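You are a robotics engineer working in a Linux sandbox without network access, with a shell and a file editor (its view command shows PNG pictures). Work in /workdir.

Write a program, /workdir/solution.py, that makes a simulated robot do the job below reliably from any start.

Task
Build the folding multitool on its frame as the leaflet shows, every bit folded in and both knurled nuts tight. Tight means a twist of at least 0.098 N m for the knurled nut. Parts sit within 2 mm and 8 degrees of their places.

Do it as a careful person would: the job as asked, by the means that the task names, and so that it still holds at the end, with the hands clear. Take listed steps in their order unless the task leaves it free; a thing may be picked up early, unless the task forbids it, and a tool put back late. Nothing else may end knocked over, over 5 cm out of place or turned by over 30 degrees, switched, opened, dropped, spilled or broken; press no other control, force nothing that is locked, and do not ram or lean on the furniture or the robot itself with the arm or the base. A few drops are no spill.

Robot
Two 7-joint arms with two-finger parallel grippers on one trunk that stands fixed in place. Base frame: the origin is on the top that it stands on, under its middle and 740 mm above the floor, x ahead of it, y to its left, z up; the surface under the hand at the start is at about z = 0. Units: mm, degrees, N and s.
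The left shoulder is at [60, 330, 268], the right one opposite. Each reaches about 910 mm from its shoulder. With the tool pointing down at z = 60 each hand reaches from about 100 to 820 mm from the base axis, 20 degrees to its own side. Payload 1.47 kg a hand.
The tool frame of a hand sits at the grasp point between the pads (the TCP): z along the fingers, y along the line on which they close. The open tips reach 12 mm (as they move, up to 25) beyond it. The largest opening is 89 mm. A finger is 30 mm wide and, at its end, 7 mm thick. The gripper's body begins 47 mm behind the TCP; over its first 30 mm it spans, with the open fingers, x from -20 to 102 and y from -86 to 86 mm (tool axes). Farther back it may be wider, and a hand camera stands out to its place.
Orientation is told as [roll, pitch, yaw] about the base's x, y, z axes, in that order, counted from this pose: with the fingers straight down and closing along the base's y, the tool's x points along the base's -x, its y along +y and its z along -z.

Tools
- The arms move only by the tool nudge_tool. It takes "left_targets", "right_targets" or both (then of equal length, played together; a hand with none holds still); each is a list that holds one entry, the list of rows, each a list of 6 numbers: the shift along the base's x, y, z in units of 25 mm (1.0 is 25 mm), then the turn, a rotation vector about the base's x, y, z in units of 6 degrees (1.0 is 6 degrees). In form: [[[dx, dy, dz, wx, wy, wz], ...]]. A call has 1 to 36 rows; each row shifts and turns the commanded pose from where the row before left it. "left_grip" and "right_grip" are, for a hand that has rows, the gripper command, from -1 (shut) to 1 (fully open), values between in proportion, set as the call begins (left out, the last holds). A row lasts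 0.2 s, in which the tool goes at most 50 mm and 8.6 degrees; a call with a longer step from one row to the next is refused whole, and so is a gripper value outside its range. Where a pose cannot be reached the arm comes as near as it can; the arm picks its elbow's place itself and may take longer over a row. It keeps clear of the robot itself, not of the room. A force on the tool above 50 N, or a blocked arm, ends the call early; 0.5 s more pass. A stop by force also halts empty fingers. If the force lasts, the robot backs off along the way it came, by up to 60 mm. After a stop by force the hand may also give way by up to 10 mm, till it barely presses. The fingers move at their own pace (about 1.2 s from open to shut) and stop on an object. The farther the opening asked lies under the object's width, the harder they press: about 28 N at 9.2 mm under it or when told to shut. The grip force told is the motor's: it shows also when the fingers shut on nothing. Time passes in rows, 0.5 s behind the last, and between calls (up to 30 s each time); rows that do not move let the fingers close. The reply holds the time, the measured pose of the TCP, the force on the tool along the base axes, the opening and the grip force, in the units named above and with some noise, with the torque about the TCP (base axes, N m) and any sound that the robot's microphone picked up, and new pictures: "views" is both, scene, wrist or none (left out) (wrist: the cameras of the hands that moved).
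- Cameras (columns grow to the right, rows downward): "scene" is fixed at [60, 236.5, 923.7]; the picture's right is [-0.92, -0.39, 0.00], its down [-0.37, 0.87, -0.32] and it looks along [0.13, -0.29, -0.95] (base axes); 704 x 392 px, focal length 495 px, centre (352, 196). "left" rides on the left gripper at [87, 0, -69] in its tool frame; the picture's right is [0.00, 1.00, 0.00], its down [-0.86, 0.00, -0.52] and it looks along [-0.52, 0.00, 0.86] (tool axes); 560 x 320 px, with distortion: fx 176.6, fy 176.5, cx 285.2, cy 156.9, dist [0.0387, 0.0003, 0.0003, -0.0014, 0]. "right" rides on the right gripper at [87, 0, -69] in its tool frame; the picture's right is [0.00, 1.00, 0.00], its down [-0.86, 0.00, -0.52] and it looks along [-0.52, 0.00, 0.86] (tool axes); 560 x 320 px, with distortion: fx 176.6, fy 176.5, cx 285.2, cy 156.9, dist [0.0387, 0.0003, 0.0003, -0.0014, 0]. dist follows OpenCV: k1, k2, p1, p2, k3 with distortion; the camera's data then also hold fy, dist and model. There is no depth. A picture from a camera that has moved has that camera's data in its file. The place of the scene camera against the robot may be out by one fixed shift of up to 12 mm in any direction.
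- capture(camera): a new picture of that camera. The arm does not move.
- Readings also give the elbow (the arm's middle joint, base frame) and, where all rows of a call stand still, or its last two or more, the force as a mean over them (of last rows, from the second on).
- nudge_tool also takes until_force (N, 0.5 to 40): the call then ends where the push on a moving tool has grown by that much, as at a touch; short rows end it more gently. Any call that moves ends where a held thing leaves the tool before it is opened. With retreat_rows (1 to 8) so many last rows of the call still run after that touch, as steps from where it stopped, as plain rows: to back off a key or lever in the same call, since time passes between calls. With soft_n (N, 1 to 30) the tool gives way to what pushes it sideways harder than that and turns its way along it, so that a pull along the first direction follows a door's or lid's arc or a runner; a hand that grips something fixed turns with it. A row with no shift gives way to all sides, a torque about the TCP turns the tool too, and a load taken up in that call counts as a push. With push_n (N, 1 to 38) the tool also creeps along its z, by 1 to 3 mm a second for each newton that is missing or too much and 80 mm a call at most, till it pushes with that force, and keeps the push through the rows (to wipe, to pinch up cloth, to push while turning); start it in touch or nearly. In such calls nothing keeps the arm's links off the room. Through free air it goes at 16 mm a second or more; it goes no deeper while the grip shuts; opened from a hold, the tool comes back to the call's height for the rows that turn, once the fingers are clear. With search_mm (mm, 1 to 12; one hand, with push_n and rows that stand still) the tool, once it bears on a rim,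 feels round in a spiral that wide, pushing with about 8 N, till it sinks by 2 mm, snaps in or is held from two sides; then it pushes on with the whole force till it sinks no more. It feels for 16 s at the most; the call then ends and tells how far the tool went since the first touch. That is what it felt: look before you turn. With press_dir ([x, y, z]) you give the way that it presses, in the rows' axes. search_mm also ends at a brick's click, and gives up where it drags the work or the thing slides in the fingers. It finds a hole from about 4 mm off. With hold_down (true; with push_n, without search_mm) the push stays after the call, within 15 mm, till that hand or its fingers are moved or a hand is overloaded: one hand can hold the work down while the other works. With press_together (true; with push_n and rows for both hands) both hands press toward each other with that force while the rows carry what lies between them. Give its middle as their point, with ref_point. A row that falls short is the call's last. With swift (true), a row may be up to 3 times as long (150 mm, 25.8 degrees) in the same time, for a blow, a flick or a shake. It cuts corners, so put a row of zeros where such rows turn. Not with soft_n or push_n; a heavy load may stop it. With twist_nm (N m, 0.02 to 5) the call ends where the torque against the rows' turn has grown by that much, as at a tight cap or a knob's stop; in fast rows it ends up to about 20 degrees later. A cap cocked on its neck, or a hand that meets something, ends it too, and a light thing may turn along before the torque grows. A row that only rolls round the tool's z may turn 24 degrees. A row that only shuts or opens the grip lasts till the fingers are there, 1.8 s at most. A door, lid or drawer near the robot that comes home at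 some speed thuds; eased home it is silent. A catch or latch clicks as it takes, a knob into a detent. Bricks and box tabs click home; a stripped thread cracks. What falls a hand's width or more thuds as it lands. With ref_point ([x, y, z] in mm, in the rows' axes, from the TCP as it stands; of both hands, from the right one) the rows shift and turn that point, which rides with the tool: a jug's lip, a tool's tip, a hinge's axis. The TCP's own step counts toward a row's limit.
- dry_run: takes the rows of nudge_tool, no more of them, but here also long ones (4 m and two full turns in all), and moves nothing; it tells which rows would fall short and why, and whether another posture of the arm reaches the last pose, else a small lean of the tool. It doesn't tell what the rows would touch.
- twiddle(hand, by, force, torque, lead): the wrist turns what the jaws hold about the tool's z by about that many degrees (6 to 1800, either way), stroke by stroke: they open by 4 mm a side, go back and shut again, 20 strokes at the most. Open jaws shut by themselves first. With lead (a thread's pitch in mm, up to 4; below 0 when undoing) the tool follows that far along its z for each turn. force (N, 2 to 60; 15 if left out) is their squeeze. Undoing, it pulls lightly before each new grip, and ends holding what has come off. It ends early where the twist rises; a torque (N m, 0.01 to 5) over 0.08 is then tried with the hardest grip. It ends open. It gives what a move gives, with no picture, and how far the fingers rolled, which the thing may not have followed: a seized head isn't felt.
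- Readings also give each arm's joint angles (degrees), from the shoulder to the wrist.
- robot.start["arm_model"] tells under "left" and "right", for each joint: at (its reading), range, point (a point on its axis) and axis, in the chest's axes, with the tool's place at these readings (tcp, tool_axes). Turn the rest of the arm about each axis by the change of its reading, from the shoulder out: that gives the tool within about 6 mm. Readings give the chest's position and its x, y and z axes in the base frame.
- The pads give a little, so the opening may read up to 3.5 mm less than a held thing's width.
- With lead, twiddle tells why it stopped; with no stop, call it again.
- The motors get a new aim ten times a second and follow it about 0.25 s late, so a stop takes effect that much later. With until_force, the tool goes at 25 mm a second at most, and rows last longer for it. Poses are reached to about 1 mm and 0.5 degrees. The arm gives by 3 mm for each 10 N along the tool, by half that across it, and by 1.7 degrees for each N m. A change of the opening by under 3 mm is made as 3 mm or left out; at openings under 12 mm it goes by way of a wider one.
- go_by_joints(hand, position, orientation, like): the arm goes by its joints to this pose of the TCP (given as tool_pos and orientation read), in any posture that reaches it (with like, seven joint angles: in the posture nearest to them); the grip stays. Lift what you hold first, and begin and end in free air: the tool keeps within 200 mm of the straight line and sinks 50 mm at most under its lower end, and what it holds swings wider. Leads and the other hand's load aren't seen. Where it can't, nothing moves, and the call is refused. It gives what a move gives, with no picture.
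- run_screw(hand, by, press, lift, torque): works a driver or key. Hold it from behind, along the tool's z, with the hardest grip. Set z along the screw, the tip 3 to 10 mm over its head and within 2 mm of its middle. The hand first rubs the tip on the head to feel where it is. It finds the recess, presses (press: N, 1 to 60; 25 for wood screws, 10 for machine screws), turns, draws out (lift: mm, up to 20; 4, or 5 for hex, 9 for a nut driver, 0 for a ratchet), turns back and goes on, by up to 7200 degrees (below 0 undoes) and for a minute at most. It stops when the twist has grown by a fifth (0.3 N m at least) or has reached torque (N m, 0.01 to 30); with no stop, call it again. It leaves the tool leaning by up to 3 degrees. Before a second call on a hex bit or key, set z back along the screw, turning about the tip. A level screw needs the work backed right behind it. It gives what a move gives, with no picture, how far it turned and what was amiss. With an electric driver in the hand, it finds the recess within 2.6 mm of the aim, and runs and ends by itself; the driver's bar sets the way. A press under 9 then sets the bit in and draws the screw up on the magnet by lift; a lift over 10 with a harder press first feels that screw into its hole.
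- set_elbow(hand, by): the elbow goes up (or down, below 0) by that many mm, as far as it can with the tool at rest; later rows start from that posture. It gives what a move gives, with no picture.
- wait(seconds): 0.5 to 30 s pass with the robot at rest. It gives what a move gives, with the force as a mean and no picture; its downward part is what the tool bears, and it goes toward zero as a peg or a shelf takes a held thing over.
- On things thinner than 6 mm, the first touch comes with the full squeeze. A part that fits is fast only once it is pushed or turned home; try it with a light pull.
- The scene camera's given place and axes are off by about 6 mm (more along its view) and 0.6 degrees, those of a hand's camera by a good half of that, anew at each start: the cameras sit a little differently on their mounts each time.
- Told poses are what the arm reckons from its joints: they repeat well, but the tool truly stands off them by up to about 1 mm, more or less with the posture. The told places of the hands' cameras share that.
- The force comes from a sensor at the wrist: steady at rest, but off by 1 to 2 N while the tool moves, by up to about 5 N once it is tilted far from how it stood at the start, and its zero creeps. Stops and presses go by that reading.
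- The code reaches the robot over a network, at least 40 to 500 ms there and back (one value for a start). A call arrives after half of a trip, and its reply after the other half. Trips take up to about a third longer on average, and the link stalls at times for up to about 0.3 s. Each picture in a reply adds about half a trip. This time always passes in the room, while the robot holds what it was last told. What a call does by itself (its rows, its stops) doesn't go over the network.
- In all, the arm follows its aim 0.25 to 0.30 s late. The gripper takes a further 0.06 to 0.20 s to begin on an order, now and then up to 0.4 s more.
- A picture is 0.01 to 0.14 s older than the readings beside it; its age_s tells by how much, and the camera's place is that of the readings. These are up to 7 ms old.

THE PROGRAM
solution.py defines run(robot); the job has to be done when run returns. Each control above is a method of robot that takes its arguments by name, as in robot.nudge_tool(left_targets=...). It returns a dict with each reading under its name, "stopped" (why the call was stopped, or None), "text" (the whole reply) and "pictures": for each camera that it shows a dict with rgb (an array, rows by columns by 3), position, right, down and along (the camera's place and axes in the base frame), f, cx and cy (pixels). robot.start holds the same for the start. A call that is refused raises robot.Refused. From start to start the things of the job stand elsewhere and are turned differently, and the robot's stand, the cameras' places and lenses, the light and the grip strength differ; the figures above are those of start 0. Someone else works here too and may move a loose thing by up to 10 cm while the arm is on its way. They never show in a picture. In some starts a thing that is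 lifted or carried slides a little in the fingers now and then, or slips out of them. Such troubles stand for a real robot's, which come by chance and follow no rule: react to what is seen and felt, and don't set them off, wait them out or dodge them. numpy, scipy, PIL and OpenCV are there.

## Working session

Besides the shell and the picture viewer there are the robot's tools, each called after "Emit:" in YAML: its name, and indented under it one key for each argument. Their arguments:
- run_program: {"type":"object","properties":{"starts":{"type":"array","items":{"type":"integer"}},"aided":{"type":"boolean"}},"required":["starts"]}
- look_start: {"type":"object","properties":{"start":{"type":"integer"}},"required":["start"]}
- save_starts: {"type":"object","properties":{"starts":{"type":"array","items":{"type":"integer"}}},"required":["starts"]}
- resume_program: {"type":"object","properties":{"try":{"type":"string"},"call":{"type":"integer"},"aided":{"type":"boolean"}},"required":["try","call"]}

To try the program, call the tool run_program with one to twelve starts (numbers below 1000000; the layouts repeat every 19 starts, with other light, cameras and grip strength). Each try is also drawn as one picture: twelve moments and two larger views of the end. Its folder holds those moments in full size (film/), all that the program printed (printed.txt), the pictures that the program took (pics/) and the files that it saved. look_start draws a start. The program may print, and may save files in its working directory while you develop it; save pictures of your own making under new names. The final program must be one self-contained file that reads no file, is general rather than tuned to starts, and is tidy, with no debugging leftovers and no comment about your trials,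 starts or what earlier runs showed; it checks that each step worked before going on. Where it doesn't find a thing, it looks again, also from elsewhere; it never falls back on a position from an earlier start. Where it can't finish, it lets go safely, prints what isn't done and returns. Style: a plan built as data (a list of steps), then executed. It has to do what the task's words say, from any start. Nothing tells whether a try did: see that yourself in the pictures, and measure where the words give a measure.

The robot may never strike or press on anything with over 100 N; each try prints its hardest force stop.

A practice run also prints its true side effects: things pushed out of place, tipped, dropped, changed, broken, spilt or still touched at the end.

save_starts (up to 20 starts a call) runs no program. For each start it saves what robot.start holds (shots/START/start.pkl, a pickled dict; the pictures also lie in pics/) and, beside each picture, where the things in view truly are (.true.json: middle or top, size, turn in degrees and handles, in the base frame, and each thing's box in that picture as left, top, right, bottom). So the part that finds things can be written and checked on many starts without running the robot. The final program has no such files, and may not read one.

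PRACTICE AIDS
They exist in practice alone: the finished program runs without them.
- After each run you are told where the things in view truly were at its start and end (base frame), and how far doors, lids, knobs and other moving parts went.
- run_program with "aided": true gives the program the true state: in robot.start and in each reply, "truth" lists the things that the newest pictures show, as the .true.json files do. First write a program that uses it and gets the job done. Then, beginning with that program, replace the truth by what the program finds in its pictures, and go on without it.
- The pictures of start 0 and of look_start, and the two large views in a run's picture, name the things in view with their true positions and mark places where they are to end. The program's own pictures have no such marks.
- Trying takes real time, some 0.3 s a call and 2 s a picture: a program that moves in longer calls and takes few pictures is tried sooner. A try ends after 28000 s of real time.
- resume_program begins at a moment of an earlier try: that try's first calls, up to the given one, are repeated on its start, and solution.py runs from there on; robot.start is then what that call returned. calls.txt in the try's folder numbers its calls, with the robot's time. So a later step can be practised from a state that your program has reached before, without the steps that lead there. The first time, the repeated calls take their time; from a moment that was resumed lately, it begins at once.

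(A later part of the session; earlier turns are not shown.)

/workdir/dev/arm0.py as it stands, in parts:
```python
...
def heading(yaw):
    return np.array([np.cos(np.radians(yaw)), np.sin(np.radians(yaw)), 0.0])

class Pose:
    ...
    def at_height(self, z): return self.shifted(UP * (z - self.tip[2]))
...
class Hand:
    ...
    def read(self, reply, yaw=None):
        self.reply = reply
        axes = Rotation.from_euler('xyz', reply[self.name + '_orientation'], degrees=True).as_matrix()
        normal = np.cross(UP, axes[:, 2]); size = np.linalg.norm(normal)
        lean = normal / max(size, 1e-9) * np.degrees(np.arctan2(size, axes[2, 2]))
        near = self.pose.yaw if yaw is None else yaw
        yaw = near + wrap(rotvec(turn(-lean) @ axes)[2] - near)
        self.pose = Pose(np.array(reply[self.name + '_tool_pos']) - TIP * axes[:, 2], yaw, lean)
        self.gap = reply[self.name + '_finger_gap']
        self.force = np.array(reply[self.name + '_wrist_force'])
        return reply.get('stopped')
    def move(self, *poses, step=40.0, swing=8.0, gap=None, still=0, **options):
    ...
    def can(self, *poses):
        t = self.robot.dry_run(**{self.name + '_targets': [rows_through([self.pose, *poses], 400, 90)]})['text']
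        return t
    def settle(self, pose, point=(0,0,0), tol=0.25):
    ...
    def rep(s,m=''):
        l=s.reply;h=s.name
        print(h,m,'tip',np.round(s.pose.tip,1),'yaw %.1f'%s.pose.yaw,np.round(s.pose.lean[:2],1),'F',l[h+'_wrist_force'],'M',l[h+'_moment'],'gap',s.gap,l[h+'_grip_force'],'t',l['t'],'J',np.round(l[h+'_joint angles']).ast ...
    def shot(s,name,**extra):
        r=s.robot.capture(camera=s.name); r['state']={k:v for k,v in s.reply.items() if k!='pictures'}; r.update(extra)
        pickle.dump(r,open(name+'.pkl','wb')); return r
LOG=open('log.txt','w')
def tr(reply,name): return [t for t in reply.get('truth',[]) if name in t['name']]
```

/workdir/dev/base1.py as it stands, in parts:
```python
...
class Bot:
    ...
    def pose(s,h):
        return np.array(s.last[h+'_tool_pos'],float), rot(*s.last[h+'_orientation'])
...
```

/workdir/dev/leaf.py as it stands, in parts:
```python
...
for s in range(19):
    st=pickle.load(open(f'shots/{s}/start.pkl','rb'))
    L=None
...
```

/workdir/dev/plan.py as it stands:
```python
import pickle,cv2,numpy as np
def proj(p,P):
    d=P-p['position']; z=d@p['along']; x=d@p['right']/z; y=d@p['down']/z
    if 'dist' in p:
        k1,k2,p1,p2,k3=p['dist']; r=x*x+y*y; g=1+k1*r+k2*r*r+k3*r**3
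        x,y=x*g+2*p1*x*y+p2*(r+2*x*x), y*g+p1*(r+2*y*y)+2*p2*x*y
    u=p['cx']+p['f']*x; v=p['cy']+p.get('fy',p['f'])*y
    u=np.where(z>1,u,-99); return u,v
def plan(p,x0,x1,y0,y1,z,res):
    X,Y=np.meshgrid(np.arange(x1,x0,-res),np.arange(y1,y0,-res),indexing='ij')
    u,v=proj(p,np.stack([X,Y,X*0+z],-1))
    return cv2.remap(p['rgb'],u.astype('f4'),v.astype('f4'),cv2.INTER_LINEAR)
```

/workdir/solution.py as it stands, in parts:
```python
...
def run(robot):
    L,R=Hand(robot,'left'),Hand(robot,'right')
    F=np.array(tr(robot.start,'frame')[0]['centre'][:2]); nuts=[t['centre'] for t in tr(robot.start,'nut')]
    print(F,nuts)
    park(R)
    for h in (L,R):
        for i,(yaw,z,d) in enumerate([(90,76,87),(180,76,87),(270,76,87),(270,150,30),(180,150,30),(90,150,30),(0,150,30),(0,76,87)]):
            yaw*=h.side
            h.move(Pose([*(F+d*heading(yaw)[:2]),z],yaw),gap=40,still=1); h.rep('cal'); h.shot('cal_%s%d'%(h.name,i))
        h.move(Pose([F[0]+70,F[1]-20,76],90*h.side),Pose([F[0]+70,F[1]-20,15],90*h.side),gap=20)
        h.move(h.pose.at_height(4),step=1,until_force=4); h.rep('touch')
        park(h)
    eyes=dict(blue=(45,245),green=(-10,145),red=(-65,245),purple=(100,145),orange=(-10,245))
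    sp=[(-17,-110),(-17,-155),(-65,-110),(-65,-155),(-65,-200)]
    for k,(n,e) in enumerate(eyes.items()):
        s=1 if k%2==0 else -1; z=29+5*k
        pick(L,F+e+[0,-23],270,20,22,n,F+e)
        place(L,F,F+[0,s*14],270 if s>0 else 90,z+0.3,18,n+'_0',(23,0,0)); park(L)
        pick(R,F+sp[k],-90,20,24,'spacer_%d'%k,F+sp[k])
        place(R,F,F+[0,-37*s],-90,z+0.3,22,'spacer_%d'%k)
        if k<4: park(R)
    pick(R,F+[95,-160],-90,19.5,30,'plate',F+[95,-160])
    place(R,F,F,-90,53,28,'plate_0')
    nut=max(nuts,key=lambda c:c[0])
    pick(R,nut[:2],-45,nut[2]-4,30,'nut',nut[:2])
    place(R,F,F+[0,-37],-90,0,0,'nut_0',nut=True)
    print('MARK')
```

```bash
cd /workdir; for s in 2 5 13 14; do echo == $s; cut -c1-260 runs/012_start$s/log.txt | sed -e 's/ M \[[^]]*\]//' -e 's/stopped in row.*the force.*/UF/' -e 's/ J \[[^]]*\]//' -e 's/\[\]//' | awk 'NR>22' | grep -E "UF|stopped|left the|search|gap 0|^(blue|green|red|purple|orange|plate)" | cut -c1-170; done
```

```text
== 2
blue_0 [([310.0, 55.0, 32.0], -90.0, 0)]
green_0 [([309.0, 34.0, 37.0], 90.0, 1)]
red_0 [([310.0, 56.0, 42.0], -90.0, 1)]
purple_0 [([310.0, 35.0, 47.0], 90.0, 1)]
right down tip [310.8  82.5  57. ] yaw -90.0 [-0.1  0.1] F [-0.2, -1.0, -0.6] gap 12.0 27.5 t 358.3 UF
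left enter tip [310.6  58.9  62.2] yaw 270.0 [0.4 0.2] F [0.4, -0.4, -0.5] gap 6.7 27.7 t 394.2 UF
left search tip [310.3  59.4  47.8] yaw 270.1 [-0.3  0.1] F [0.2, -0.1, 0.6] gap 6.7 27.6 t 398.1 stopped in row 3 (left hand): it sank and bears again, or is held from 
orange_0 [([310.0, 55.0, 52.0], -90.0, 2)]
right enter tip [310.6   8.3  64.1] yaw -89.9 [0.1 0.1] F [-0.2, -0.1, 0.4] gap 12.0 27.8 t 432.6 UF
right search tip [310.4   7.4  49.2] yaw -89.9 [0.1 0. ] F [-0.2, -0.2, 1.2] gap 12.0 27.4 t 437.4 stopped in row 3 (right hand): it sank and bears again, or is held fro 
plate_0 [([310.0, 45.0, 57.0], -90.0, 0)]
== 5
blue_0 [([310.0, 5.0, 32.0], -90.0, 0)]
left down tip [311.  -18.3  55. ] yaw 90.0 [0.  0.2] F [-0.1, 0.5, -0.2] gap 6.7 28.0 t 201.3 UF
green_0 [([311.0, -16.0, 57.0], 88.0, 10)]
left enter tip [310.7   8.9  61.2] yaw 270.0 [ 0.7 -0.3] F [-0.2, 0.3, 0.0] gap 6.7 27.5 t 284.4 UF
left search tip [310.7   8.6  52.6] yaw 270.2 [ 0.  -0.1] F [-0.6, 0.9, 1.1] gap 6.7 27.9 t 288.9 stopped in row 3 (left hand): it sank and bears again, or is held from 
left down tip [310.4   8.7  52. ] yaw 270.1 [ 0.  -0.1] F [-1.1, 0.0, -0.2] gap 6.7 27.8 t 290.3 UF
red_0 [([311.0, 5.0, 58.0], -89.0, 7)]
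right enter tip [310.5 -42.   63. ] yaw -89.8 [-0.   0.1] F [1.3, -1.4, 0.6] gap 11.8 27.5 t 328.2 UF
right search tip [310.9 -43.1  39.6] yaw -89.7 [ 0.8 -0.1] F [0.8, 1.4, 0.2] gap 11.8 28.1 t 336.7 stopped in row 3 (right hand): it sank and bears again, or is held fro 
left stage tip [324.2  87.5  72. ] yaw 113.4 [-0.   0.1] F [0.2, 0.2, -0.1] gap 0.0 22.1 t 369.9 stopped in row 20 (left hand): the held thing left the tool; the comma 
left settled 1 tip [309.8 -19.2  66.8] yaw 90.1 [ 0.  -0.1] F [0.1, -0.1, 0.0] gap 0.0 22.8 t 374.3  
left enter tip [310.2 -18.7  55.1] yaw 90.1 [ 0.1 -0.1] F [0.0, 0.0, 0.0] gap 0.0 22.7 t 377.7  
left down tip [310.4 -18.8  43.8] yaw 90.1 [ 0.1 -0.1] F [0.4, 0.0, 0.1] gap 0.0 22.6 t 379.4  
purple_0 [([323.0, 91.0, 12.0], 115.0, 0)]
orange_0 [([311.0, 6.0, 51.0], -89.0, 5)]
plate_0 [([310.0, -5.0, 55.0], -90.0, 4)]
right stage tip [ 344.8 -136.6   71.8] yaw -74.0 [-0.3  0. ] F [1.0, -0.8, 0.3] gap 0.0 22.6 t 561.6 stopped in row 5 (right hand): the held thing left the tool; the comm
right settled 4 tip [310.  -41.5  67.3] yaw -90.2 [0.1 0.3] F [1.3, -1.0, 0.4] gap 0.0 22.0 t 570.6  
== 13
blue_0 [([310.0, 105.0, 32.0], -90.0, 0)]
left enter tip [310.1  79.5  63.1] yaw 90.2 [-0.3 -0.2] F [-0.2, 0.1, -0.1] gap 6.8 27.8 t 206.3 UF
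left search tip [310.   81.3  50.5] yaw 89.8 [ 0.3 -0.1] F [0.0, 0.7, 1.2] gap 6.8 27.2 t 211.7 stopped in row 3 (left hand): it sank and bears again, or is held from 
left down tip [310.3  81.2  50.5] yaw 89.8 [ 0.3 -0.2] F [-0.3, 0.7, 1.0] gap 6.8 27.3 t 213.2 UF
green_0 [([310.0, 84.0, 54.0], 89.0, 6)]
left down tip [310.4 108.9  48.7] yaw 269.7 [-0.2  0. ] F [-0.2, -0.1, -0.5] gap 6.8 28.3 t 311.3 UF
red_0 [([310.0, 106.0, 54.0], -90.0, 6)]
left enter tip [310.3  80.7  62.4] yaw 89.9 [-0.2  0.1] F [-0.2, 0.1, 0.2] gap 6.8 27.9 t 396.8 UF
left search tip [312.2  81.7  54.3] yaw 89.8 [-0.2  0.4] F [-0.8, 0.2, 0.9] gap 6.8 27.5 t 403.6 stopped in row 3 (left hand): it sank and bears again, or is held from 
left down tip [312.3  81.6  54.1] yaw 89.8 [-0.2  0.4] F [-0.7, 0.5, 1.0] gap 6.8 28.4 t 405.1 UF
purple_0 [([313.0, 84.0, 57.0], 83.0, 10)]
left down tip [310.3 109.1  52.8] yaw 270.0 [-0.   0.1] F [0.0, -0.9, 0.9] gap 6.8 27.2 t 491.5 UF
orange_0 [([310.0, 106.0, 58.0], -90.0, 7)]
right down tip [310.5  57.9  57.2] yaw -89.8 [ 0.2 -0.2] F [0.5, 0.2, 0.9] gap 12.0 27.6 t 536.5 UF
plate_0 [([310.0, 95.0, 57.0], -90.0, 1)]
== 14
blue_0 [([261.0, -45.0, 32.0], -90.0, 0)]
green_0 [([260.0, -65.0, 37.0], 90.0, 1)]
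red_0 [([260.0, -45.0, 42.0], -90.0, 1)]
left enter tip [260.8 -69.5  63.2] yaw 90.1 [-0.3 -0.3] F [0.1, 0.2, -0.2] gap 6.8 26.6 t 304.3 UF
left search tip [259.6 -69.8  42.3] yaw 90.1 [0.3 0. ] F [1.5, -0.5, 3.2] gap 6.8 26.8 t 323.7  
purple_0 [([258.0, -65.0, 47.0], 93.0, 1)]
orange_0 [([260.0, -44.0, 52.0], -90.0, 2)]
right grasp 4 tip [ 197.1 -254.6   43.5] yaw -89.9 [-0.2  1.1] F [0.1, -0.5, -0.3] gap 0.0 21.7 t 411.8  
right stage tip [ 260.4 -141.2   71.2] yaw -89.9 [0.1 0.2] F [0.1, -0.3, -0.6] gap 0.0 21.7 t 415.7  
right settled 4 tip [260.4 -92.2  66.4] yaw -89.8 [-0.   0.3] F [0.3, -0.2, -0.7] gap 0.0 22.0 t 421.5  
right enter tip [260.4 -92.   64.1] yaw -89.8 [-0.   0.3] F [0.0, -0.7, 1.0] gap 0.0 21.1 t 423.6 UF
right search tip [257.6 -90.9  64.2] yaw -89.8 [-0.   0.3] F [-0.8, -1.2, 3.1] gap 0.0 21.7 t 440.9  
right down tip [257.1 -91.   64.1] yaw -89.8 [-0.   0.3] F [-0.4, -0.6, 0.6] gap 0.0 22.2 t 442.0 UF
right stage tip [ 288.2 -164.3   71.2] yaw -90.0 [0.1 0.3] F [0.4, -0.4, -0.4] gap 0.0 21.8 t 459.3 stopped in row 4 (right hand): the held thing left the tool; the comma
right settled 2 tip [259.9 -55.2  66. ] yaw -90.0 [ 0.  -0.3] F [0.3, -0.5, -0.5] gap 0.0 22.2 t 463.4  
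right enter tip [260.2 -55.3  55. ] yaw -90.0 [-0.1 -0.3] F [0.2, -0.3, -0.4] gap 0.0 22.0 t 466.4  
right down tip [260.1 -55.3  53.8] yaw -90.0 [ 0.  -0.3] F [0.3, -0.3, -0.5] gap 0.0 22.1 t 467.2  
plate_0 [([328.0, -194.0, 11.0], -90.0, 0)]
```

View /workdir/runs/012_start2/film.png

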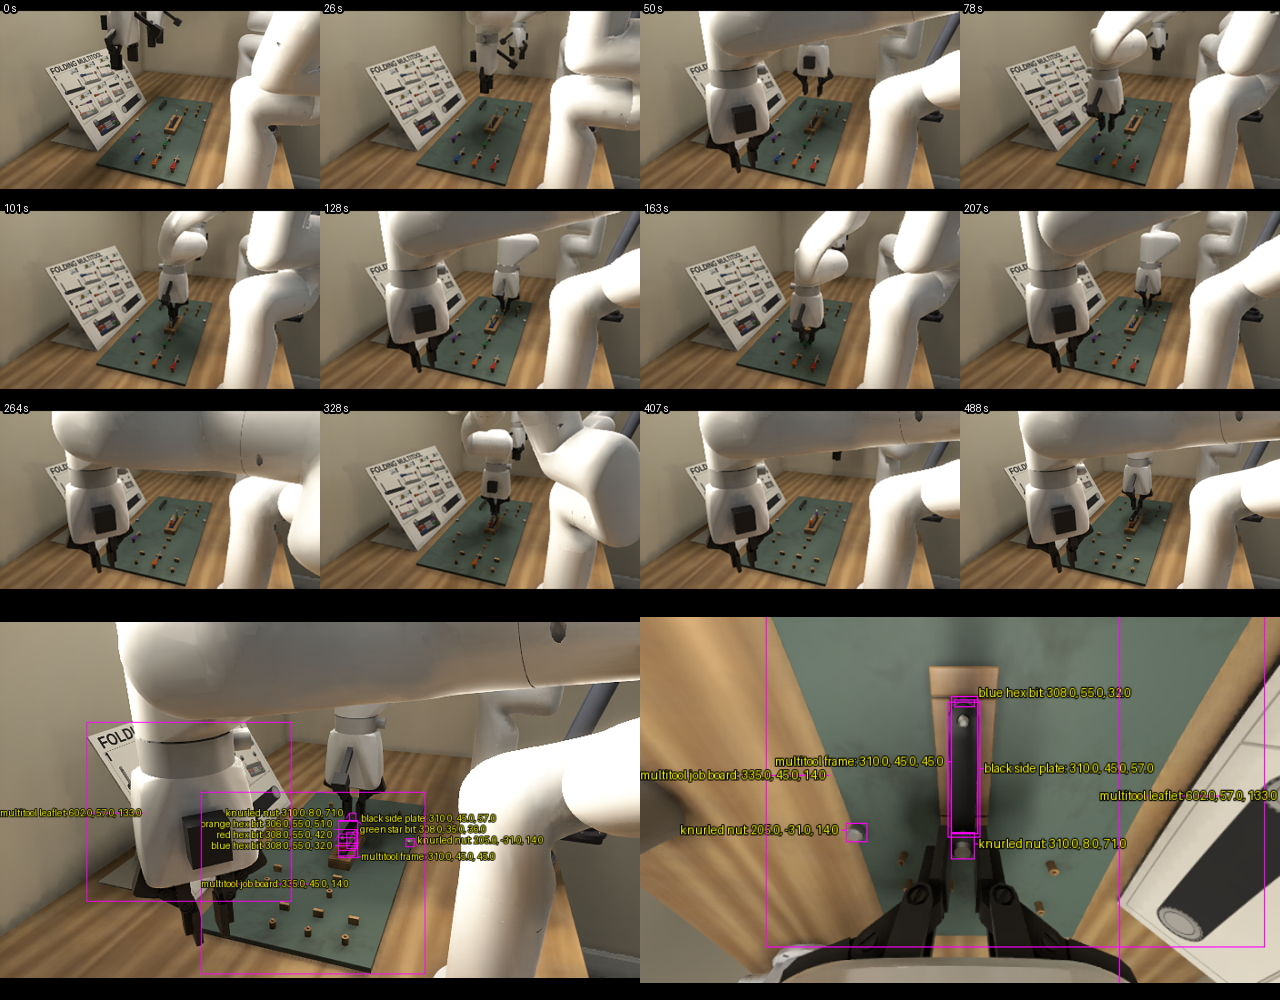

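```bash
cd /workdir; python - <<'E'
import pickle,glob,os
for s in (2,13):
    rs=[(pickle.load(open(f,'rb')),os.path.basename(f)) for f in glob.glob(f'runs/012_start{s}/*.pkl')]
    rs.sort(key=lambda r:r[0]['state']['t'])
    for r,n in rs:
        if 'cal' in n or 'above' in n or 'grasp' in n: continue
        print(s,n[:-4].ljust(16),' '.join('%s z%d y%d t%d'%(t['name'][:3],t['centre'][2],t['yaw'],t['tilt']) for t in r['truth'] if ('bit' in t['name']) and 30<t['centre'][2]<66), [t['centre'][0] for t in r['truth'] if 'leaf' in t['name']])
E
tail -3 runs/012_start2/calls.txt
```

```text
2 blue_0_stage      [597.0]
2 blue_0_after     blu z32 y-90 t0 [597.0]
2 spacer_0_stage   blu z32 y-90 t0 [597.0]
2 spacer_0_after   blu z32 y-90 t0 [597.0]
2 green_0_stage    blu z32 y-90 t0 [597.0]
2 green_0_after    blu z32 y-91 t0 gre z37 y90 t1 [597.0]
2 spacer_1_stage   blu z32 y-91 t0 gre z37 y90 t1 [597.0]
2 spacer_1_after   blu z32 y-90 t0 gre z37 y91 t1 [597.0]
2 red_0_stage      blu z32 y-90 t0 gre z37 y91 t1 [597.0]
2 red_0_after      blu z32 y-90 t0 gre z36 y91 t0 red z42 y-90 t1 [597.0]
2 spacer_2_stage   blu z32 y-90 t0 gre z36 y91 t0 red z42 y-90 t1 [597.0]
2 spacer_2_after   blu z32 y-90 t0 gre z36 y91 t0 red z42 y-90 t1 [597.0]
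2 purple_0_stage   blu z32 y-90 t0 gre z36 y91 t0 red z42 y-90 t1 [597.0]
2 purple_0_after   blu z32 y-90 t0 gre z36 y91 t0 red z42 y-90 t1 pur z47 y90 t1 [597.0]
2 spacer_3_stage   blu z32 y-90 t0 gre z36 y91 t0 red z42 y-90 t1 pur z47 y90 t1 [597.0]
2 spacer_3_after   blu z32 y-91 t0 gre z36 y90 t0 red z42 y-90 t1 pur z47 y89 t1 [597.0]
2 orange_0_stage   blu z32 y-91 t0 gre z36 y90 t0 red z42 y-90 t1 pur z47 y89 t1 [597.0]
2 orange_0_stuck   blu z32 y-91 t0 gre z36 y90 t0 red z42 y-90 t1 pur z47 y89 t1 [597.0]
2 orange_0_after   blu z32 y-91 t0 gre z36 y90 t0 red z42 y-90 t1 pur z46 y89 t1 ora z52 y-90 t2 [597.0]
2 spacer_4_stage   blu z32 y-91 t0 gre z36 y90 t0 red z42 y-90 t1 pur z46 y89 t1 ora z52 y-90 t2 [597.0]
2 spacer_4_stuck   blu z32 y-91 t0 gre z36 y91 t0 red z42 y-90 t1 pur z46 y89 t1 ora z52 y-90 t2 [597.0]
2 spacer_4_after   blu z32 y-90 t0 gre z36 y90 t0 red z42 y-90 t1 pur z46 y89 t1 ora z52 y-89 t2 [597.0]
2 plate_0_stage    blu z32 y-90 t0 gre z36 y90 t0 red z42 y-90 t1 pur z46 y89 t1 ora z52 y-89 t2 [597.0]
2 plate_0_after    blu z32 y-91 t0 gre z36 y90 t0 red z42 y-90 t1 pur z47 y89 t0 ora z52 y-90 t1 [597.0]
2 nut_0_stage      blu z32 y-91 t0 gre z36 y90 t0 red z42 y-90 t1 pur z47 y89 t0 ora z52 y-90 t1 [602.0]
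13 blue_0_stage      [599.0]
13 blue_0_after     blu z32 y-90 t0 [599.0]
13 spacer_0_stage   blu z32 y-90 t0 [599.0]
13 spacer_0_after   blu z32 y-90 t0 [599.0]
13 green_0_stage    blu z32 y-90 t0 [599.0]
13 green_0_stuck    blu z32 y-90 t0 [599.0]
13 green_0_after    blu z32 y-90 t0 gre z54 y89 t6 [599.0]
13 spacer_1_stage   blu z32 y-90 t0 gre z54 y89 t6 [599.0]
13 spacer_1_after   blu z32 y-90 t0 gre z54 y89 t6 [599.0]
13 red_0_stage      blu z32 y-90 t0 gre z54 y89 t6 [599.0]
13 red_0_after      blu z32 y-90 t0 gre z51 y88 t7 red z54 y-90 t6 [599.0]
13 spacer_2_stage   blu z32 y-90 t0 gre z51 y88 t7 red z54 y-90 t6 [599.0]
13 spacer_2_after   blu z32 y-90 t0 gre z36 y88 t0 red z42 y-90 t1 [599.0]
13 purple_0_stage   blu z32 y-90 t0 gre z36 y88 t0 red z42 y-90 t1 [599.0]
13 purple_0_stuck   blu z32 y-90 t0 gre z36 y88 t0 red z42 y-90 t1 [599.0]
13 purple_0_after   blu z32 y-89 t0 gre z36 y89 t0 red z42 y-89 t1 pur z57 y83 t10 [599.0]
13 spacer_3_stage   blu z32 y-89 t0 gre z36 y89 t0 red z42 y-89 t1 pur z57 y83 t11 [599.0]
13 spacer_3_after   blu z32 y-89 t0 gre z36 y89 t0 red z42 y-88 t1 pur z57 y82 t11 [599.0]
13 orange_0_stage   blu z32 y-89 t0 gre z36 y89 t0 red z42 y-88 t1 pur z57 y82 t11 [599.0]
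13 orange_0_after   blu z32 y-90 t0 gre z36 y89 t0 red z42 y-89 t1 pur z55 y77 t17 ora z58 y-90 t7 [599.0]
13 spacer_4_stage   blu z32 y-90 t0 gre z36 y89 t0 red z42 y-89 t1 pur z55 y76 t16 ora z58 y-89 t7 [599.0]
13 spacer_4_after   blu z32 y-89 t0 gre z36 y90 t0 red z42 y-89 t1 pur z45 y73 t6 ora z51 y-89 t2 [599.0]
13 plate_0_stage    blu z32 y-89 t0 gre z36 y90 t0 red z42 y-89 t1 pur z45 y73 t6 ora z51 y-89 t2 [599.0]
13 plate_0_after    blu z32 y-89 t0 gre z36 y90 t0 red z42 y-89 t1 pur z46 y73 t3 ora z52 y-89 t1 [599.0]
13 nut_0_stage      blu z32 y-89 t0 gre z36 y90 t0 red z42 y-89 t1 pur z46 y73 t3 ora z52 y-89 t1 [599.0]
351 485.9 s nudge_tool
352 486.7 s nudge_tool
353 487.6 s nudge_tool
```

```bash
cd /workdir; tail -4 runs/012_start2/log.txt | cut -c1-220; tail -12 runs/012_start2/calls.txt; cat > dev/exp2.py <<'E'
def txt(r):
    print('   >>',r.get('stopped'),'|',[l for l in r['text'].split('\n') if not any(k in l for k in('tool_pos','orientation','wrist_force','moment','finger_gap','grip_force','joint','elbow','chest','truth'))][:6],file=LOG,flush=True)
    print('     ',[(t['name'][:3],t['centre'],t['yaw'],t['tilt']) for t in r.get('truth',[]) if ('nut' in t['name'] or 'frame' in t['name'] or 'orange' in t['name'])],file=LOG)
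def run(robot):
    h=Hand(robot,'right'); h.rep('start')
    F=np.array([310,45.])
    h.move(Pose([310,8,74],-90),step=25)
    n=h.settle(Pose([310,8,70],-90)); h.rep('settled'); txt(h.shot('n0'))
    h.move(h.pose.at_height(56),step=0.7,until_force=4); h.rep('touch'); txt(h.shot('n1'))
    for i in range(4):
        r=robot.twiddle(hand='right',by=720,force=15,torque=0.15,lead=0.8); h.read(r); h.rep('tw'); txt(r); txt(h.shot('t%d'%i))
        if i==0: print(r['text'],file=LOG)
E
cat dev/arm0.py dev/exp2.py > solution.py
```

```text
right look nut tip [522.6 -16.2  77.1] yaw -45.1 [-0.3  0. ] F [-1.5, -0.2, 1.3] M [0.02, -0.06, 0.01] gap 30.8 0.0 t 466.6 J [  58   28  -27  105   15   51 -111]  []
right grasp 4 tip [461.1  44.7   9.7] yaw -44.5 [0.3 0.1] F [-0.2, -0.1, 0.0] M [0.01, -0.04, 0.0] gap 15.1 27.9 t 476.3 J [  63   32  -22  109   18   42 -105]  []
right stage tip [310.2 -41.9  72. ] yaw -90.2 [0.  0.1] F [0.0, 0.0, -0.3] M [0.01, -0.01, 0.0] gap 15.1 28.0 t 480.9 J [ 79  -5 -30 145  -4  39 -38]  []
right settled 4 tip [309.9   7.7  66.5] yaw -90.1 [-0.2  0.1] F [-0.2, 0.0, -0.2] M [0.01, -0.04, 0.0] gap 15.1 27.3 t 487.6 J [ 81   4 -27 138   3  39 -38]  []
342 476.4 s capture
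343 477.5 s nudge_tool
344 478.6 s nudge_tool
345 480.9 s nudge_tool
346 481.0 s capture
347 482.1 s nudge_tool
348 483.0 s nudge_tool
349 484.0 s nudge_tool
350 484.9 s nudge_tool
351 485.9 s nudge_tool
352 486.7 s nudge_tool
353 487.6 s nudge_tool
```

Emit:
resume_program:
  try: "012_start2"
  call: 346
  aided: true

```text
start 2: the program ran to its end; ended at 653 s after 18 calls; force stops 0; side effects: none; picture: runs/013_start2/film.png
truly, at the start (base frame, mm): blue hex bit middle [355.0, 263.0, 24.0], turned -90.0 degrees; green star bit middle [300.0, 163.0, 24.0], turned -90.0 degrees; red hex bit middle [245.0, 263.0, 24.0], turned -90.0 degrees; purple cross bit middle [410.0, 163.0, 24.0], turned -90.0 degrees; brass spacer middle [293.0, -65.0, 24.0], turned -90.0 degrees; orange hex bit middle [300.0, 263.0, 24.0], turned -90.0 degrees; brass spacer middle [293.0, -110.0, 24.0], turned -90.0 degrees; black side plate middle [405.0, -115.0, 23.0], turned -90.0 degrees; knurled nut middle [461.0, 45.0, 14.0], turned -85.0 degrees; knurled nut middle [205.0, -31.0, 14.0], turned 86.0 degrees; multitool leaflet middle [597.0, 56.0, 133.0], turned -90.0 degrees; multitool frame middle [310.0, 45.0, 45.0], turned -90.0 degrees; multitool job board middle [335.0, 45.0, 14.0], turned -90.0 degrees
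truly, at the end (base frame, mm): blue hex bit middle [310.0, 56.0, 31.0], turned -90.0 degrees; green star bit middle [310.0, 35.0, 37.0], turned 90.0 degrees; red hex bit middle [310.0, 56.0, 42.0], turned -89.0 degrees; purple cross bit middle [311.0, 35.0, 47.0], turned 90.0 degrees; brass spacer middle [310.0, 8.0, 32.0], turned -90.0 degrees; orange hex bit middle [311.0, 56.0, 52.0], turned -88.0 degrees; brass spacer middle [310.0, 82.0, 37.0], turned -90.0 degrees; black side plate middle [310.0, 45.0, 57.0], turned -89.0 degrees; knurled nut middle [310.0, 8.0, 64.0], turned -148.0 degrees; knurled nut middle [205.0, -31.0, 14.0], turned 86.0 degrees; multitool frame middle [310.0, 45.0, 45.0], turned -89.0 degrees; multitool job board middle [335.0, 45.0, 14.0], turned -90.0 degrees; multitool leaflet middle [602.0, 57.0, 133.0], turned -90.0 degrees
```

```bash
cd /workdir; cut -c1-600 runs/013_start2/log.txt; cat runs/013_start2/calls.txt | tail -19
```

```text
right start tip [309.9 -41.7  72.1] yaw -90.2 [0.  0.1] F [-0.1, 0.0, -0.3] M [0.01, -0.02, 0.0] gap 15.1 28.1 t 481.0 J [ 79  -5 -30 146  -4  39 -38]  []
right settled tip [310.6   8.4  71.1] yaw -89.7 [-0.   0.1] F [-0.2, -0.1, -0.2] M [0.02, -0.04, 0.0] gap 15.1 28.0 t 487.5 J [ 81   3 -27 138   2  40 -39]  []
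   >> None | ['taken']
      [('ora', [310.0, 56.0, 52.0], -90.0, 1), ('knu', [310.0, 8.0, 76.0], -131.0, 0), ('knu', [205.0, -31.0, 14.0], 86.0, 0), ('mul', [310.0, 45.0, 45.0], -90.0, 0)]
right touch tip [309.8   7.8  64.4] yaw -89.6 [-0.   0.1] F [-0.1, 0.1, 0.5] M [0.04, -0.04, 0.01] gap 15.1 27.3 t 491.2 J [ 80   4 -27 138   3  38 -39] stopped in row 14 (right hand): the force on the tool changed by as mu []
   >> None | ['taken']
      [('ora', [310.0, 55.0, 52.0], -89.0, 1), ('knu', [310.0, 8.0, 69.0], -131.0, 0), ('knu', [205.0, -31.0, 14.0], 86.0, 0), ('mul', [310.0, 45.0, 45.0], -90.0, 0)]
right tw tip [310.8   8.5  61.8] yaw 90.4 [-0.1  0.5] F [-0.1, 0.0, -0.1] M [0.01, -0.03, 0.0] gap 24.4 0.0 t 532.4 J [ 54   4  -1 138   1  38 142]  []
   >> None | ['t: 532.4', 'left_mean force: [0.29, -0.39, -0.36]', 'right_mean force: [-0.1, 0.03, -0.03]', 'fingers rolled: 720.0', 'strokes: 5']
      [('ora', [311.0, 55.0, 52.0], -89.0, 1), ('knu', [310.0, 8.0, 67.0], -132.0, 0), ('knu', [205.0, -31.0, 14.0], 86.0, 0), ('mul', [310.0, 45.0, 45.0], -90.0, 0)]
   >> None | ['taken']
      [('ora', [311.0, 55.0, 52.0], -89.0, 1), ('knu', [310.0, 8.0, 67.0], -132.0, 0), ('knu', [205.0, -31.0, 14.0], 86.0, 0), ('mul', [310.0, 45.0, 45.0], -90.0, 0)]
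t: 532.4
left_tool_pos: [330.7, 479.0, 174.7]
left_orientation: [0.4, 0.2, 135.0]
left_wrist_force: [0.3, -0.3, -0.3]
left_mean force: [0.29, -0.39, -0.36]
left_moment: [0.05, 0.05, -0.02]
left_finger_gap: 17.9
left_grip_force: 0.0
left_joint angles: [42.1, -62.0, -59.7, 148.1, -50.1, 80.6, -30.6]
left_elbow: [-92.0, 529.1, 428.9]
right_tool_pos: [311.0, 8.5, 87.0]
right_orientation: [0.5, 0.1, 90.4]
right_wrist_force: [-0.1, 0.0, -0.1]
right_mean force: [-0.1, 0.03, -0.03]
right_moment: [0.01, -0.03, 0.0]
right_finger_gap: 24.4
right_grip_force: 0.0
right_joint angles: [54.1, 4.4, -0.7, 137.6, 0.6, 38.3, 142.5]
right_elbow: [104.0, -270.0, 556.1]
chest position: [0.0, 0.1, 268.0]
chest axes: [[1.0, 0.0, 0.0], [0.0, 1.0, 0.0], [0.0, 0.0, 1.0]]
fingers rolled: 720.0
strokes: 5
right tw tip [309.9   8.4  61.1] yaw 89.8 [0.4 0.1] F [-0.2, -0.1, -0.1] M [0.02, -0.04, 0.0] gap 24.4 0.0 t 582.7 J [ 40   4  13 138  -1  37 144]  []
   >> None | ['t: 582.7', 'left_mean force: [0.32, -0.23, -0.41]', 'right_mean force: [-0.25, -0.11, -0.08]', 'fingers rolled: 720.0', 'strokes: 5']
      [('ora', [310.0, 55.0, 52.0], -90.0, 1), ('knu', [310.0, 8.0, 66.0], -133.0, 0), ('knu', [205.0, -31.0, 14.0], 86.0, 0), ('mul', [310.0, 45.0, 45.0], -90.0, 0)]
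   >> None | ['taken']
      [('ora', [310.0, 55.0, 52.0], -90.0, 1), ('knu', [310.0, 8.0, 66.0], -133.0, 0), ('knu', [205.0, -31.0, 14.0], 86.0, 0), ('mul', [310.0, 45.0, 45.0], -90.0, 0)]
right tw tip [309.9   8.9  59.6] yaw 90.3 [ 0.5 -0.3] F [-0.3, 0.0, -0.1] M [0.0, -0.05, 0.0] gap 24.4 0.0 t 631.9 J [ 36   4  18 139  -2  37 145]  []
   >> None | ['t: 631.9', 'left_mean force: [0.27, -0.38, -0.49]', 'right_mean force: [-0.63, -0.18, -0.15]', 'fingers rolled: 720.0', 'strokes: 5']
      [('ora', [311.0, 55.0, 52.0], -89.0, 0), ('knu', [310.0, 8.0, 64.0], -134.0, 0), ('knu', [205.0, -31.0, 14.0], 86.0, 0), ('mul', [310.0, 45.0, 45.0], -90.0, 0)]
   >> None | ['taken']
      [('ora', [311.0, 55.0, 52.0], -89.0, 0), ('knu', [310.0, 8.0, 64.0], -134.0, 0), ('knu', [205.0, -31.0, 14.0], 86.0, 0), ('mul', [310.0, 45.0, 45.0], -90.0, 0)]
right tw tip [309.3   8.7  59.2] yaw 257.7 [ 0.8 -0.4] F [-0.4, -0.2, 0.0] M [0.03, -0.07, 0.0] gap 24.4 0.1 t 653.3 J [ 27   4  27 139  -3  36 -22] the twist at the wrist rose to the torque asked for []
   >> the twist at the wrist rose to the torque asked for | ['t: 653.3', 'left_mean force: [0.34, -0.22, -0.53]', 'right_mean force: [-0.03, -0.13, -0.13]', 'fingers rolled: 1.0', 'strokes: 2', 'stopped: the twist at the wrist rose to the torque asked for']
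      [('ora', [311.0, 56.0, 52.0], -88.0, 0), ('knu', [310.0, 8.0, 64.0], -148.0, 0), ('knu', [205.0, -31.0, 14.0], 86.0, 0), ('mul', [310.0, 45.0, 45.0], -89.0, 0)]
   >> None | ['taken']
      [('ora', [311.0, 56.0, 52.0], -88.0, 0), ('knu', [310.0, 8.0, 64.0], -148.0, 0), ('knu', [205.0, -31.0, 14.0], 86.0, 0), ('mul', [310.0, 45.0, 45.0], -89.0, 0)]
346 481.0 s capture
347 482.1 s nudge_tool
348 483.0 s nudge_tool
349 483.9 s nudge_tool
350 484.7 s nudge_tool
351 485.8 s nudge_tool
352 486.7 s nudge_tool
353 487.5 s nudge_tool
354 487.6 s capture
355 491.2 s nudge_tool
356 491.3 s capture
357 532.4 s twiddle
358 532.5 s capture
359 582.7 s twiddle
360 582.8 s capture
361 631.9 s twiddle
362 632.0 s capture
363 653.3 s twiddle
364 653.4 s capture
```

```bash
cd /workdir; cat > dev/crop.py <<'E'
import pickle,cv2,numpy as np,sys
sys.path.insert(0,'/workdir/dev')
from plan import proj
def load(f):
    r=pickle.load(open(f,'rb')); p=list(r['pictures'].values())[0]
    return r,{k:(np.array(v) if k in('position','right','down','along') else v) for k,v in p.items()}
def crop(p,uv,w,h,k):
    M=np.float32([[k,0,-(uv[0]-w/2)*k],[0,k,-(uv[1]-h/2)*k]])
    return cv2.warpAffine(np.ascontiguousarray(p['rgb'][...,::-1]),M,(int(w*k),int(h*k)),flags=cv2.INTER_CUBIC)
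def sheet(ims,cols,f='/workdir/v/a.png'):
    ims=list(ims)
    while len(ims)%cols: ims.append(ims[0]*0)
    cv2.imwrite(f,np.vstack([np.hstack(ims[i:i+cols]) for i in range(0,len(ims),cols)]))
E
python - <<'E'
import sys; sys.path.insert(0,'dev')
from crop import *
ims=[]
for s in (2,5,13,14):
    for n in ('cal_left0','cal_right0','spacer_1_stage','spacer_4_after'):
        r,p=load(f'runs/012_start{s}/{n}.pkl'); ims.append(crop(p,(285,75),90,190,2.2))
    for n in ('blue_above','spacer_1_above','plate_above','nut_above'):
        r,p=load(f'runs/012_start{s}/{n}.pkl'); ims.append(crop(p,(285,75),90,190,2.2))
sheet(ims,8)
E
```

```text
(no output)
```

View /workdir/v/a.png

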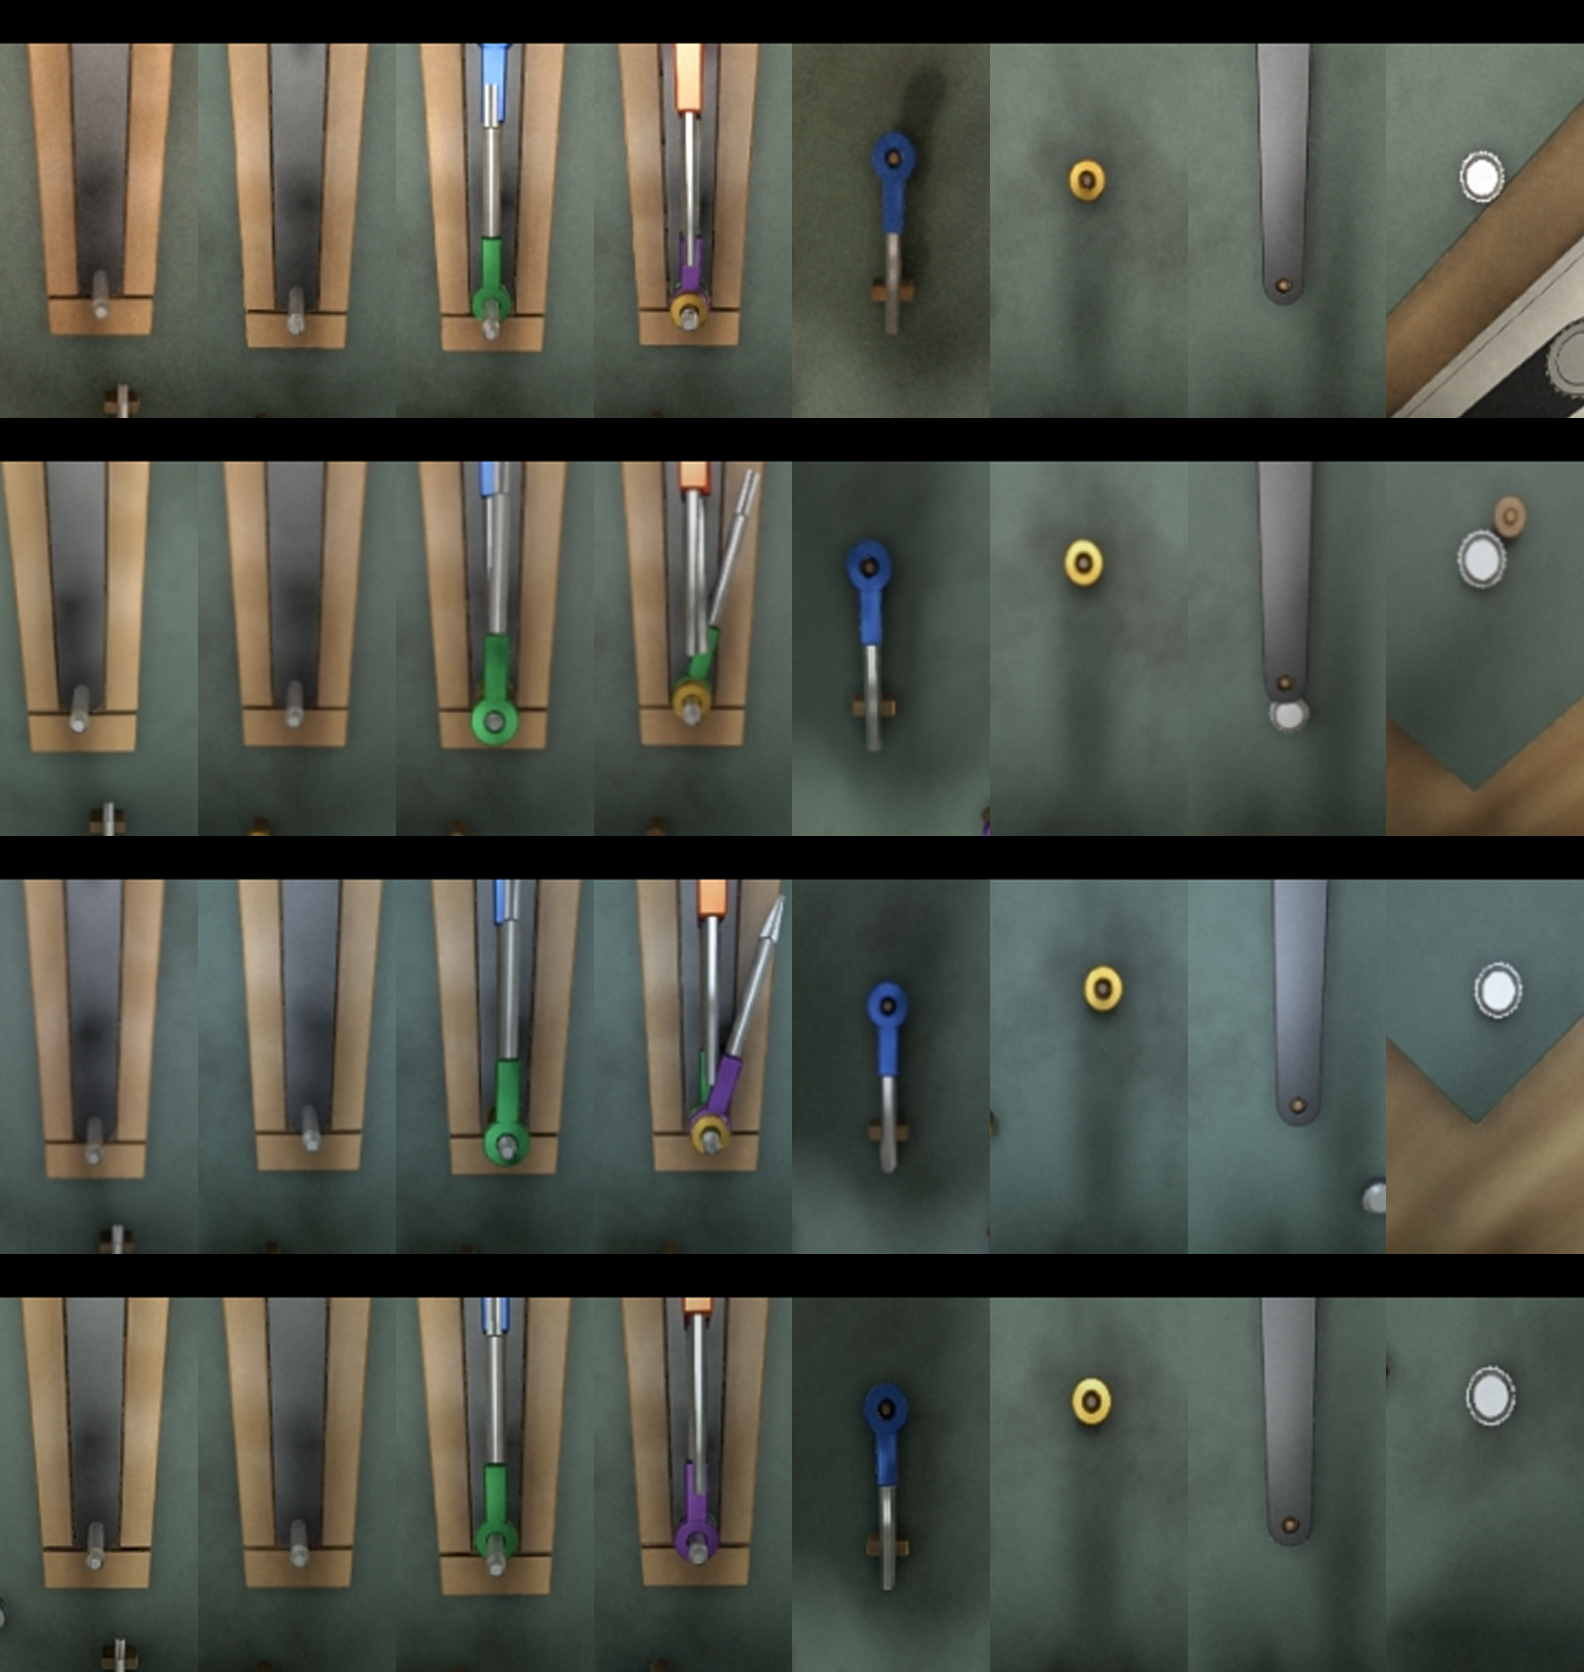

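```bash
cd /workdir; python - <<'E'
import re
s=open('dev/arm0.py').read()
s=s.replace("""        near = self.pose.yaw if yaw is None else yaw
""","""        tcp = np.array(reply[self.name + '_tool_pos'])
        near = self.side * (reply[self.name + '_joint angles'][6] + 170) + np.degrees(np.arctan2(tcp[1] - 330 * self.side, tcp[0] - 60))
""")
open('dev/arm0.py','w').write(s)
import pickle
st=pickle.load(open('shots/0/start.pkl','rb'))
print(st['arm_model']['left'])
import numpy as np
for s in range(19):
    st=pickle.load(open(f'shots/{s}/start.pkl','rb')); print(s,st['left_tool_pos'],st['left_orientation'][2],st['right_tool_pos'],st['right_orientation'][2],st['chest position'])
E
cat > dev/exp3.py <<'E'
def park(h):
    h.move(h.pose.at_height(max(h.pose.tip[2],85)),Pose([330,h.side*470,170],h.side*135)); h.rep('park')
    try: h.read(h.robot.set_elbow(hand=h.name,by=300)); h.rep('elbow %s'%h.reply[h.name+'_elbow'])
    except Exception as e: print(e,file=LOG)
def over(xy,yaw,z=76,d=87): return Pose([*(np.array(xy)+d*heading(yaw)[:2]),z],yaw)
def go(h,p,name):
    t=h.can(p)
    if 'every row' not in t: print(name,t,file=LOG); return
    h.move(p,gap=89 if 'sv' in name else 24,still=1); h.rep(name); h.shot(name)
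def run(robot):
    L,R=Hand(robot,'left'),Hand(robot,'right')
    F=np.array(tr(robot.start,'frame')[0]['centre'][:2]); nuts=[t['centre'] for t in tr(robot.start,'nut')]
    L.move(L.pose.at_height(330)); park(L)
    for i,y in enumerate((-330,-150,30)): go(R,over([290,y],-90,170),'svR%d'%i)
    for h in (R,L):
        s=h.side
        if h is L:
            for i,y in enumerate((190,0)): go(L,over([290,y],90,170),'svL%d'%i)
        for i,(yaw,z,c) in enumerate([(90,72,(0,-37*s)),(90,72,(0,37*s)),(90,72,(0,-75*s)),(180,72,(0,0)),(180,130,(50,0)),(270,130,(0,90*s)),(270,72,(0,37*s))]):
            go(h,over(F+c,yaw*s,z),'cal_%s%d'%(h.name,i))
        if h is R:
            go(R,over(F+[95,-100],-90),'plate')
            go(R,over(F+[-40,-100],-90),'spacers')
            for i,n in enumerate(nuts):
                go(R,over(n[:2],-90,85,87 if n[1]>-380 else 40),'nut%d'%i)
        else:
            go(L,over(F+[-10,205],90),'orange'); go(L,over(F+[-10,105],90),'green'); go(L,over(F+[100,105],90),'purple')
        park(h)
E
cat dev/arm0.py dev/exp3.py > solution.py
```

```text
{'at': [61.01, -25.04, -22.46, 117.27, -9.31, 86.16, -138.82], 'range': [[-175.0, 175.0], [-116.0, 118.0], [-175.0, 175.0], [-3.0, 181.0], [-175.0, 175.0], [-95.0, 178.0], [-175.0, 175.0]], 'point': [[60.0, 330.0, 0.0], [60.0, 330.0, 0.0], [-0.1, 438.5, 265.5], [38.7, 409.8, 286.0], [308.4, 191.2, 339.2], [308.4, 191.2, 339.2], [365.6, 141.2, 242.2]], 'axis': [[0.0, 0.0, -1.0], [0.8747, 0.4847, 0.0], [0.2052, -0.3703, -0.906], [0.6406, 0.7507, -0.1617], [-0.7517, 0.656, 0.0674], [0.6575, 0.7535, -0.0003], [0.0005, -0.0001, 1.0]], 'slides': [False, False, False, False, False, False, False], 'tcp': [365.5, 141.2, 92.4], 'tool_axes': [[-1.0, -0.0013, 0.0005], [-0.0013, 1.0, 0.0001], [-0.0005, 0.0001, -1.0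]]}
0 [365.3, 141.4, 360.3] 0.1 [385.5, -254.7, 349.4] 0.1 [0.1, -0.0, 268.1]
1 [363.3, 145.9, 349.6] 0.0 [345.4, -184.7, 361.3] 0.2 [0.2, 0.1, 268.0]
2 [403.9, 226.4, 297.3] 0.1 [443.5, -133.1, 292.6] 0.0 [0.0, 0.1, 268.0]
3 [381.9, 261.3, 321.2] 0.0 [380.1, -93.7, 332.4] 0.0 [0.1, -0.1, 268.2]
4 [385.5, 68.7, 323.1] 0.0 [359.5, -290.6, 367.6] 0.1 [0.1, -0.1, 267.9]
5 [367.9, 134.0, 359.1] 0.0 [430.3, -170.7, 281.0] 0.0 [0.1, 0.1, 268.0]
6 [455.2, 86.1, 268.1] 0.1 [399.3, -234.8, 338.1] 0.0 [-0.0, 0.1, 268.0]
7 [384.5, 75.7, 288.5] 0.0 [396.0, -239.5, 273.7] 0.0 [-0.0, -0.1, 268.0]
8 [382.6, 83.7, 338.8] 0.1 [359.7, -155.0, 354.1] 0.0 [-0.1, -0.0, 267.9]
9 [450.9, 104.6, 272.4] 0.1 [387.6, -253.2, 308.3] -0.1 [-0.0, 0.1, 268.1]
10 [362.8, 286.8, 312.9] 0.0 [383.6, -79.8, 334.5] 0.0 [-0.1, -0.1, 267.9]
11 [352.3, 171.6, 346.8] 0.1 [343.3, -188.5, 354.6] 0.0 [-0.0, 0.0, 268.0]
12 [374.6, 114.9, 300.1] -0.1 [445.3, -336.4, 278.0] 0.0 [-0.0, -0.1, 268.1]
13 [388.9, 251.4, 371.9] 0.1 [382.2, -84.8, 349.5] 0.1 [-0.0, -0.1, 267.9]
14 [369.9, 128.5, 363.9] 0.0 [414.7, -205.4, 300.5] 0.0 [-0.2, 0.2, 268.1]
15 [351.7, 171.5, 364.3] 0.0 [417.5, -199.7, 298.1] 0.0 [-0.0, 0.1, 268.1]
16 [346.1, 182.9, 335.6] 0.0 [453.0, -94.5, 272.9] 0.1 [-0.1, 0.0, 267.8]
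17 [390.5, 37.7, 296.3] 0.2 [376.3, -268.8, 324.7] 0.1 [-0.0, 0.1, 267.8]
18 [319.1, 33.6, 371.5] 0.2 [492.1, -326.3, 277.6] 0.0 [-0.1, 0.0, 268.0]
```

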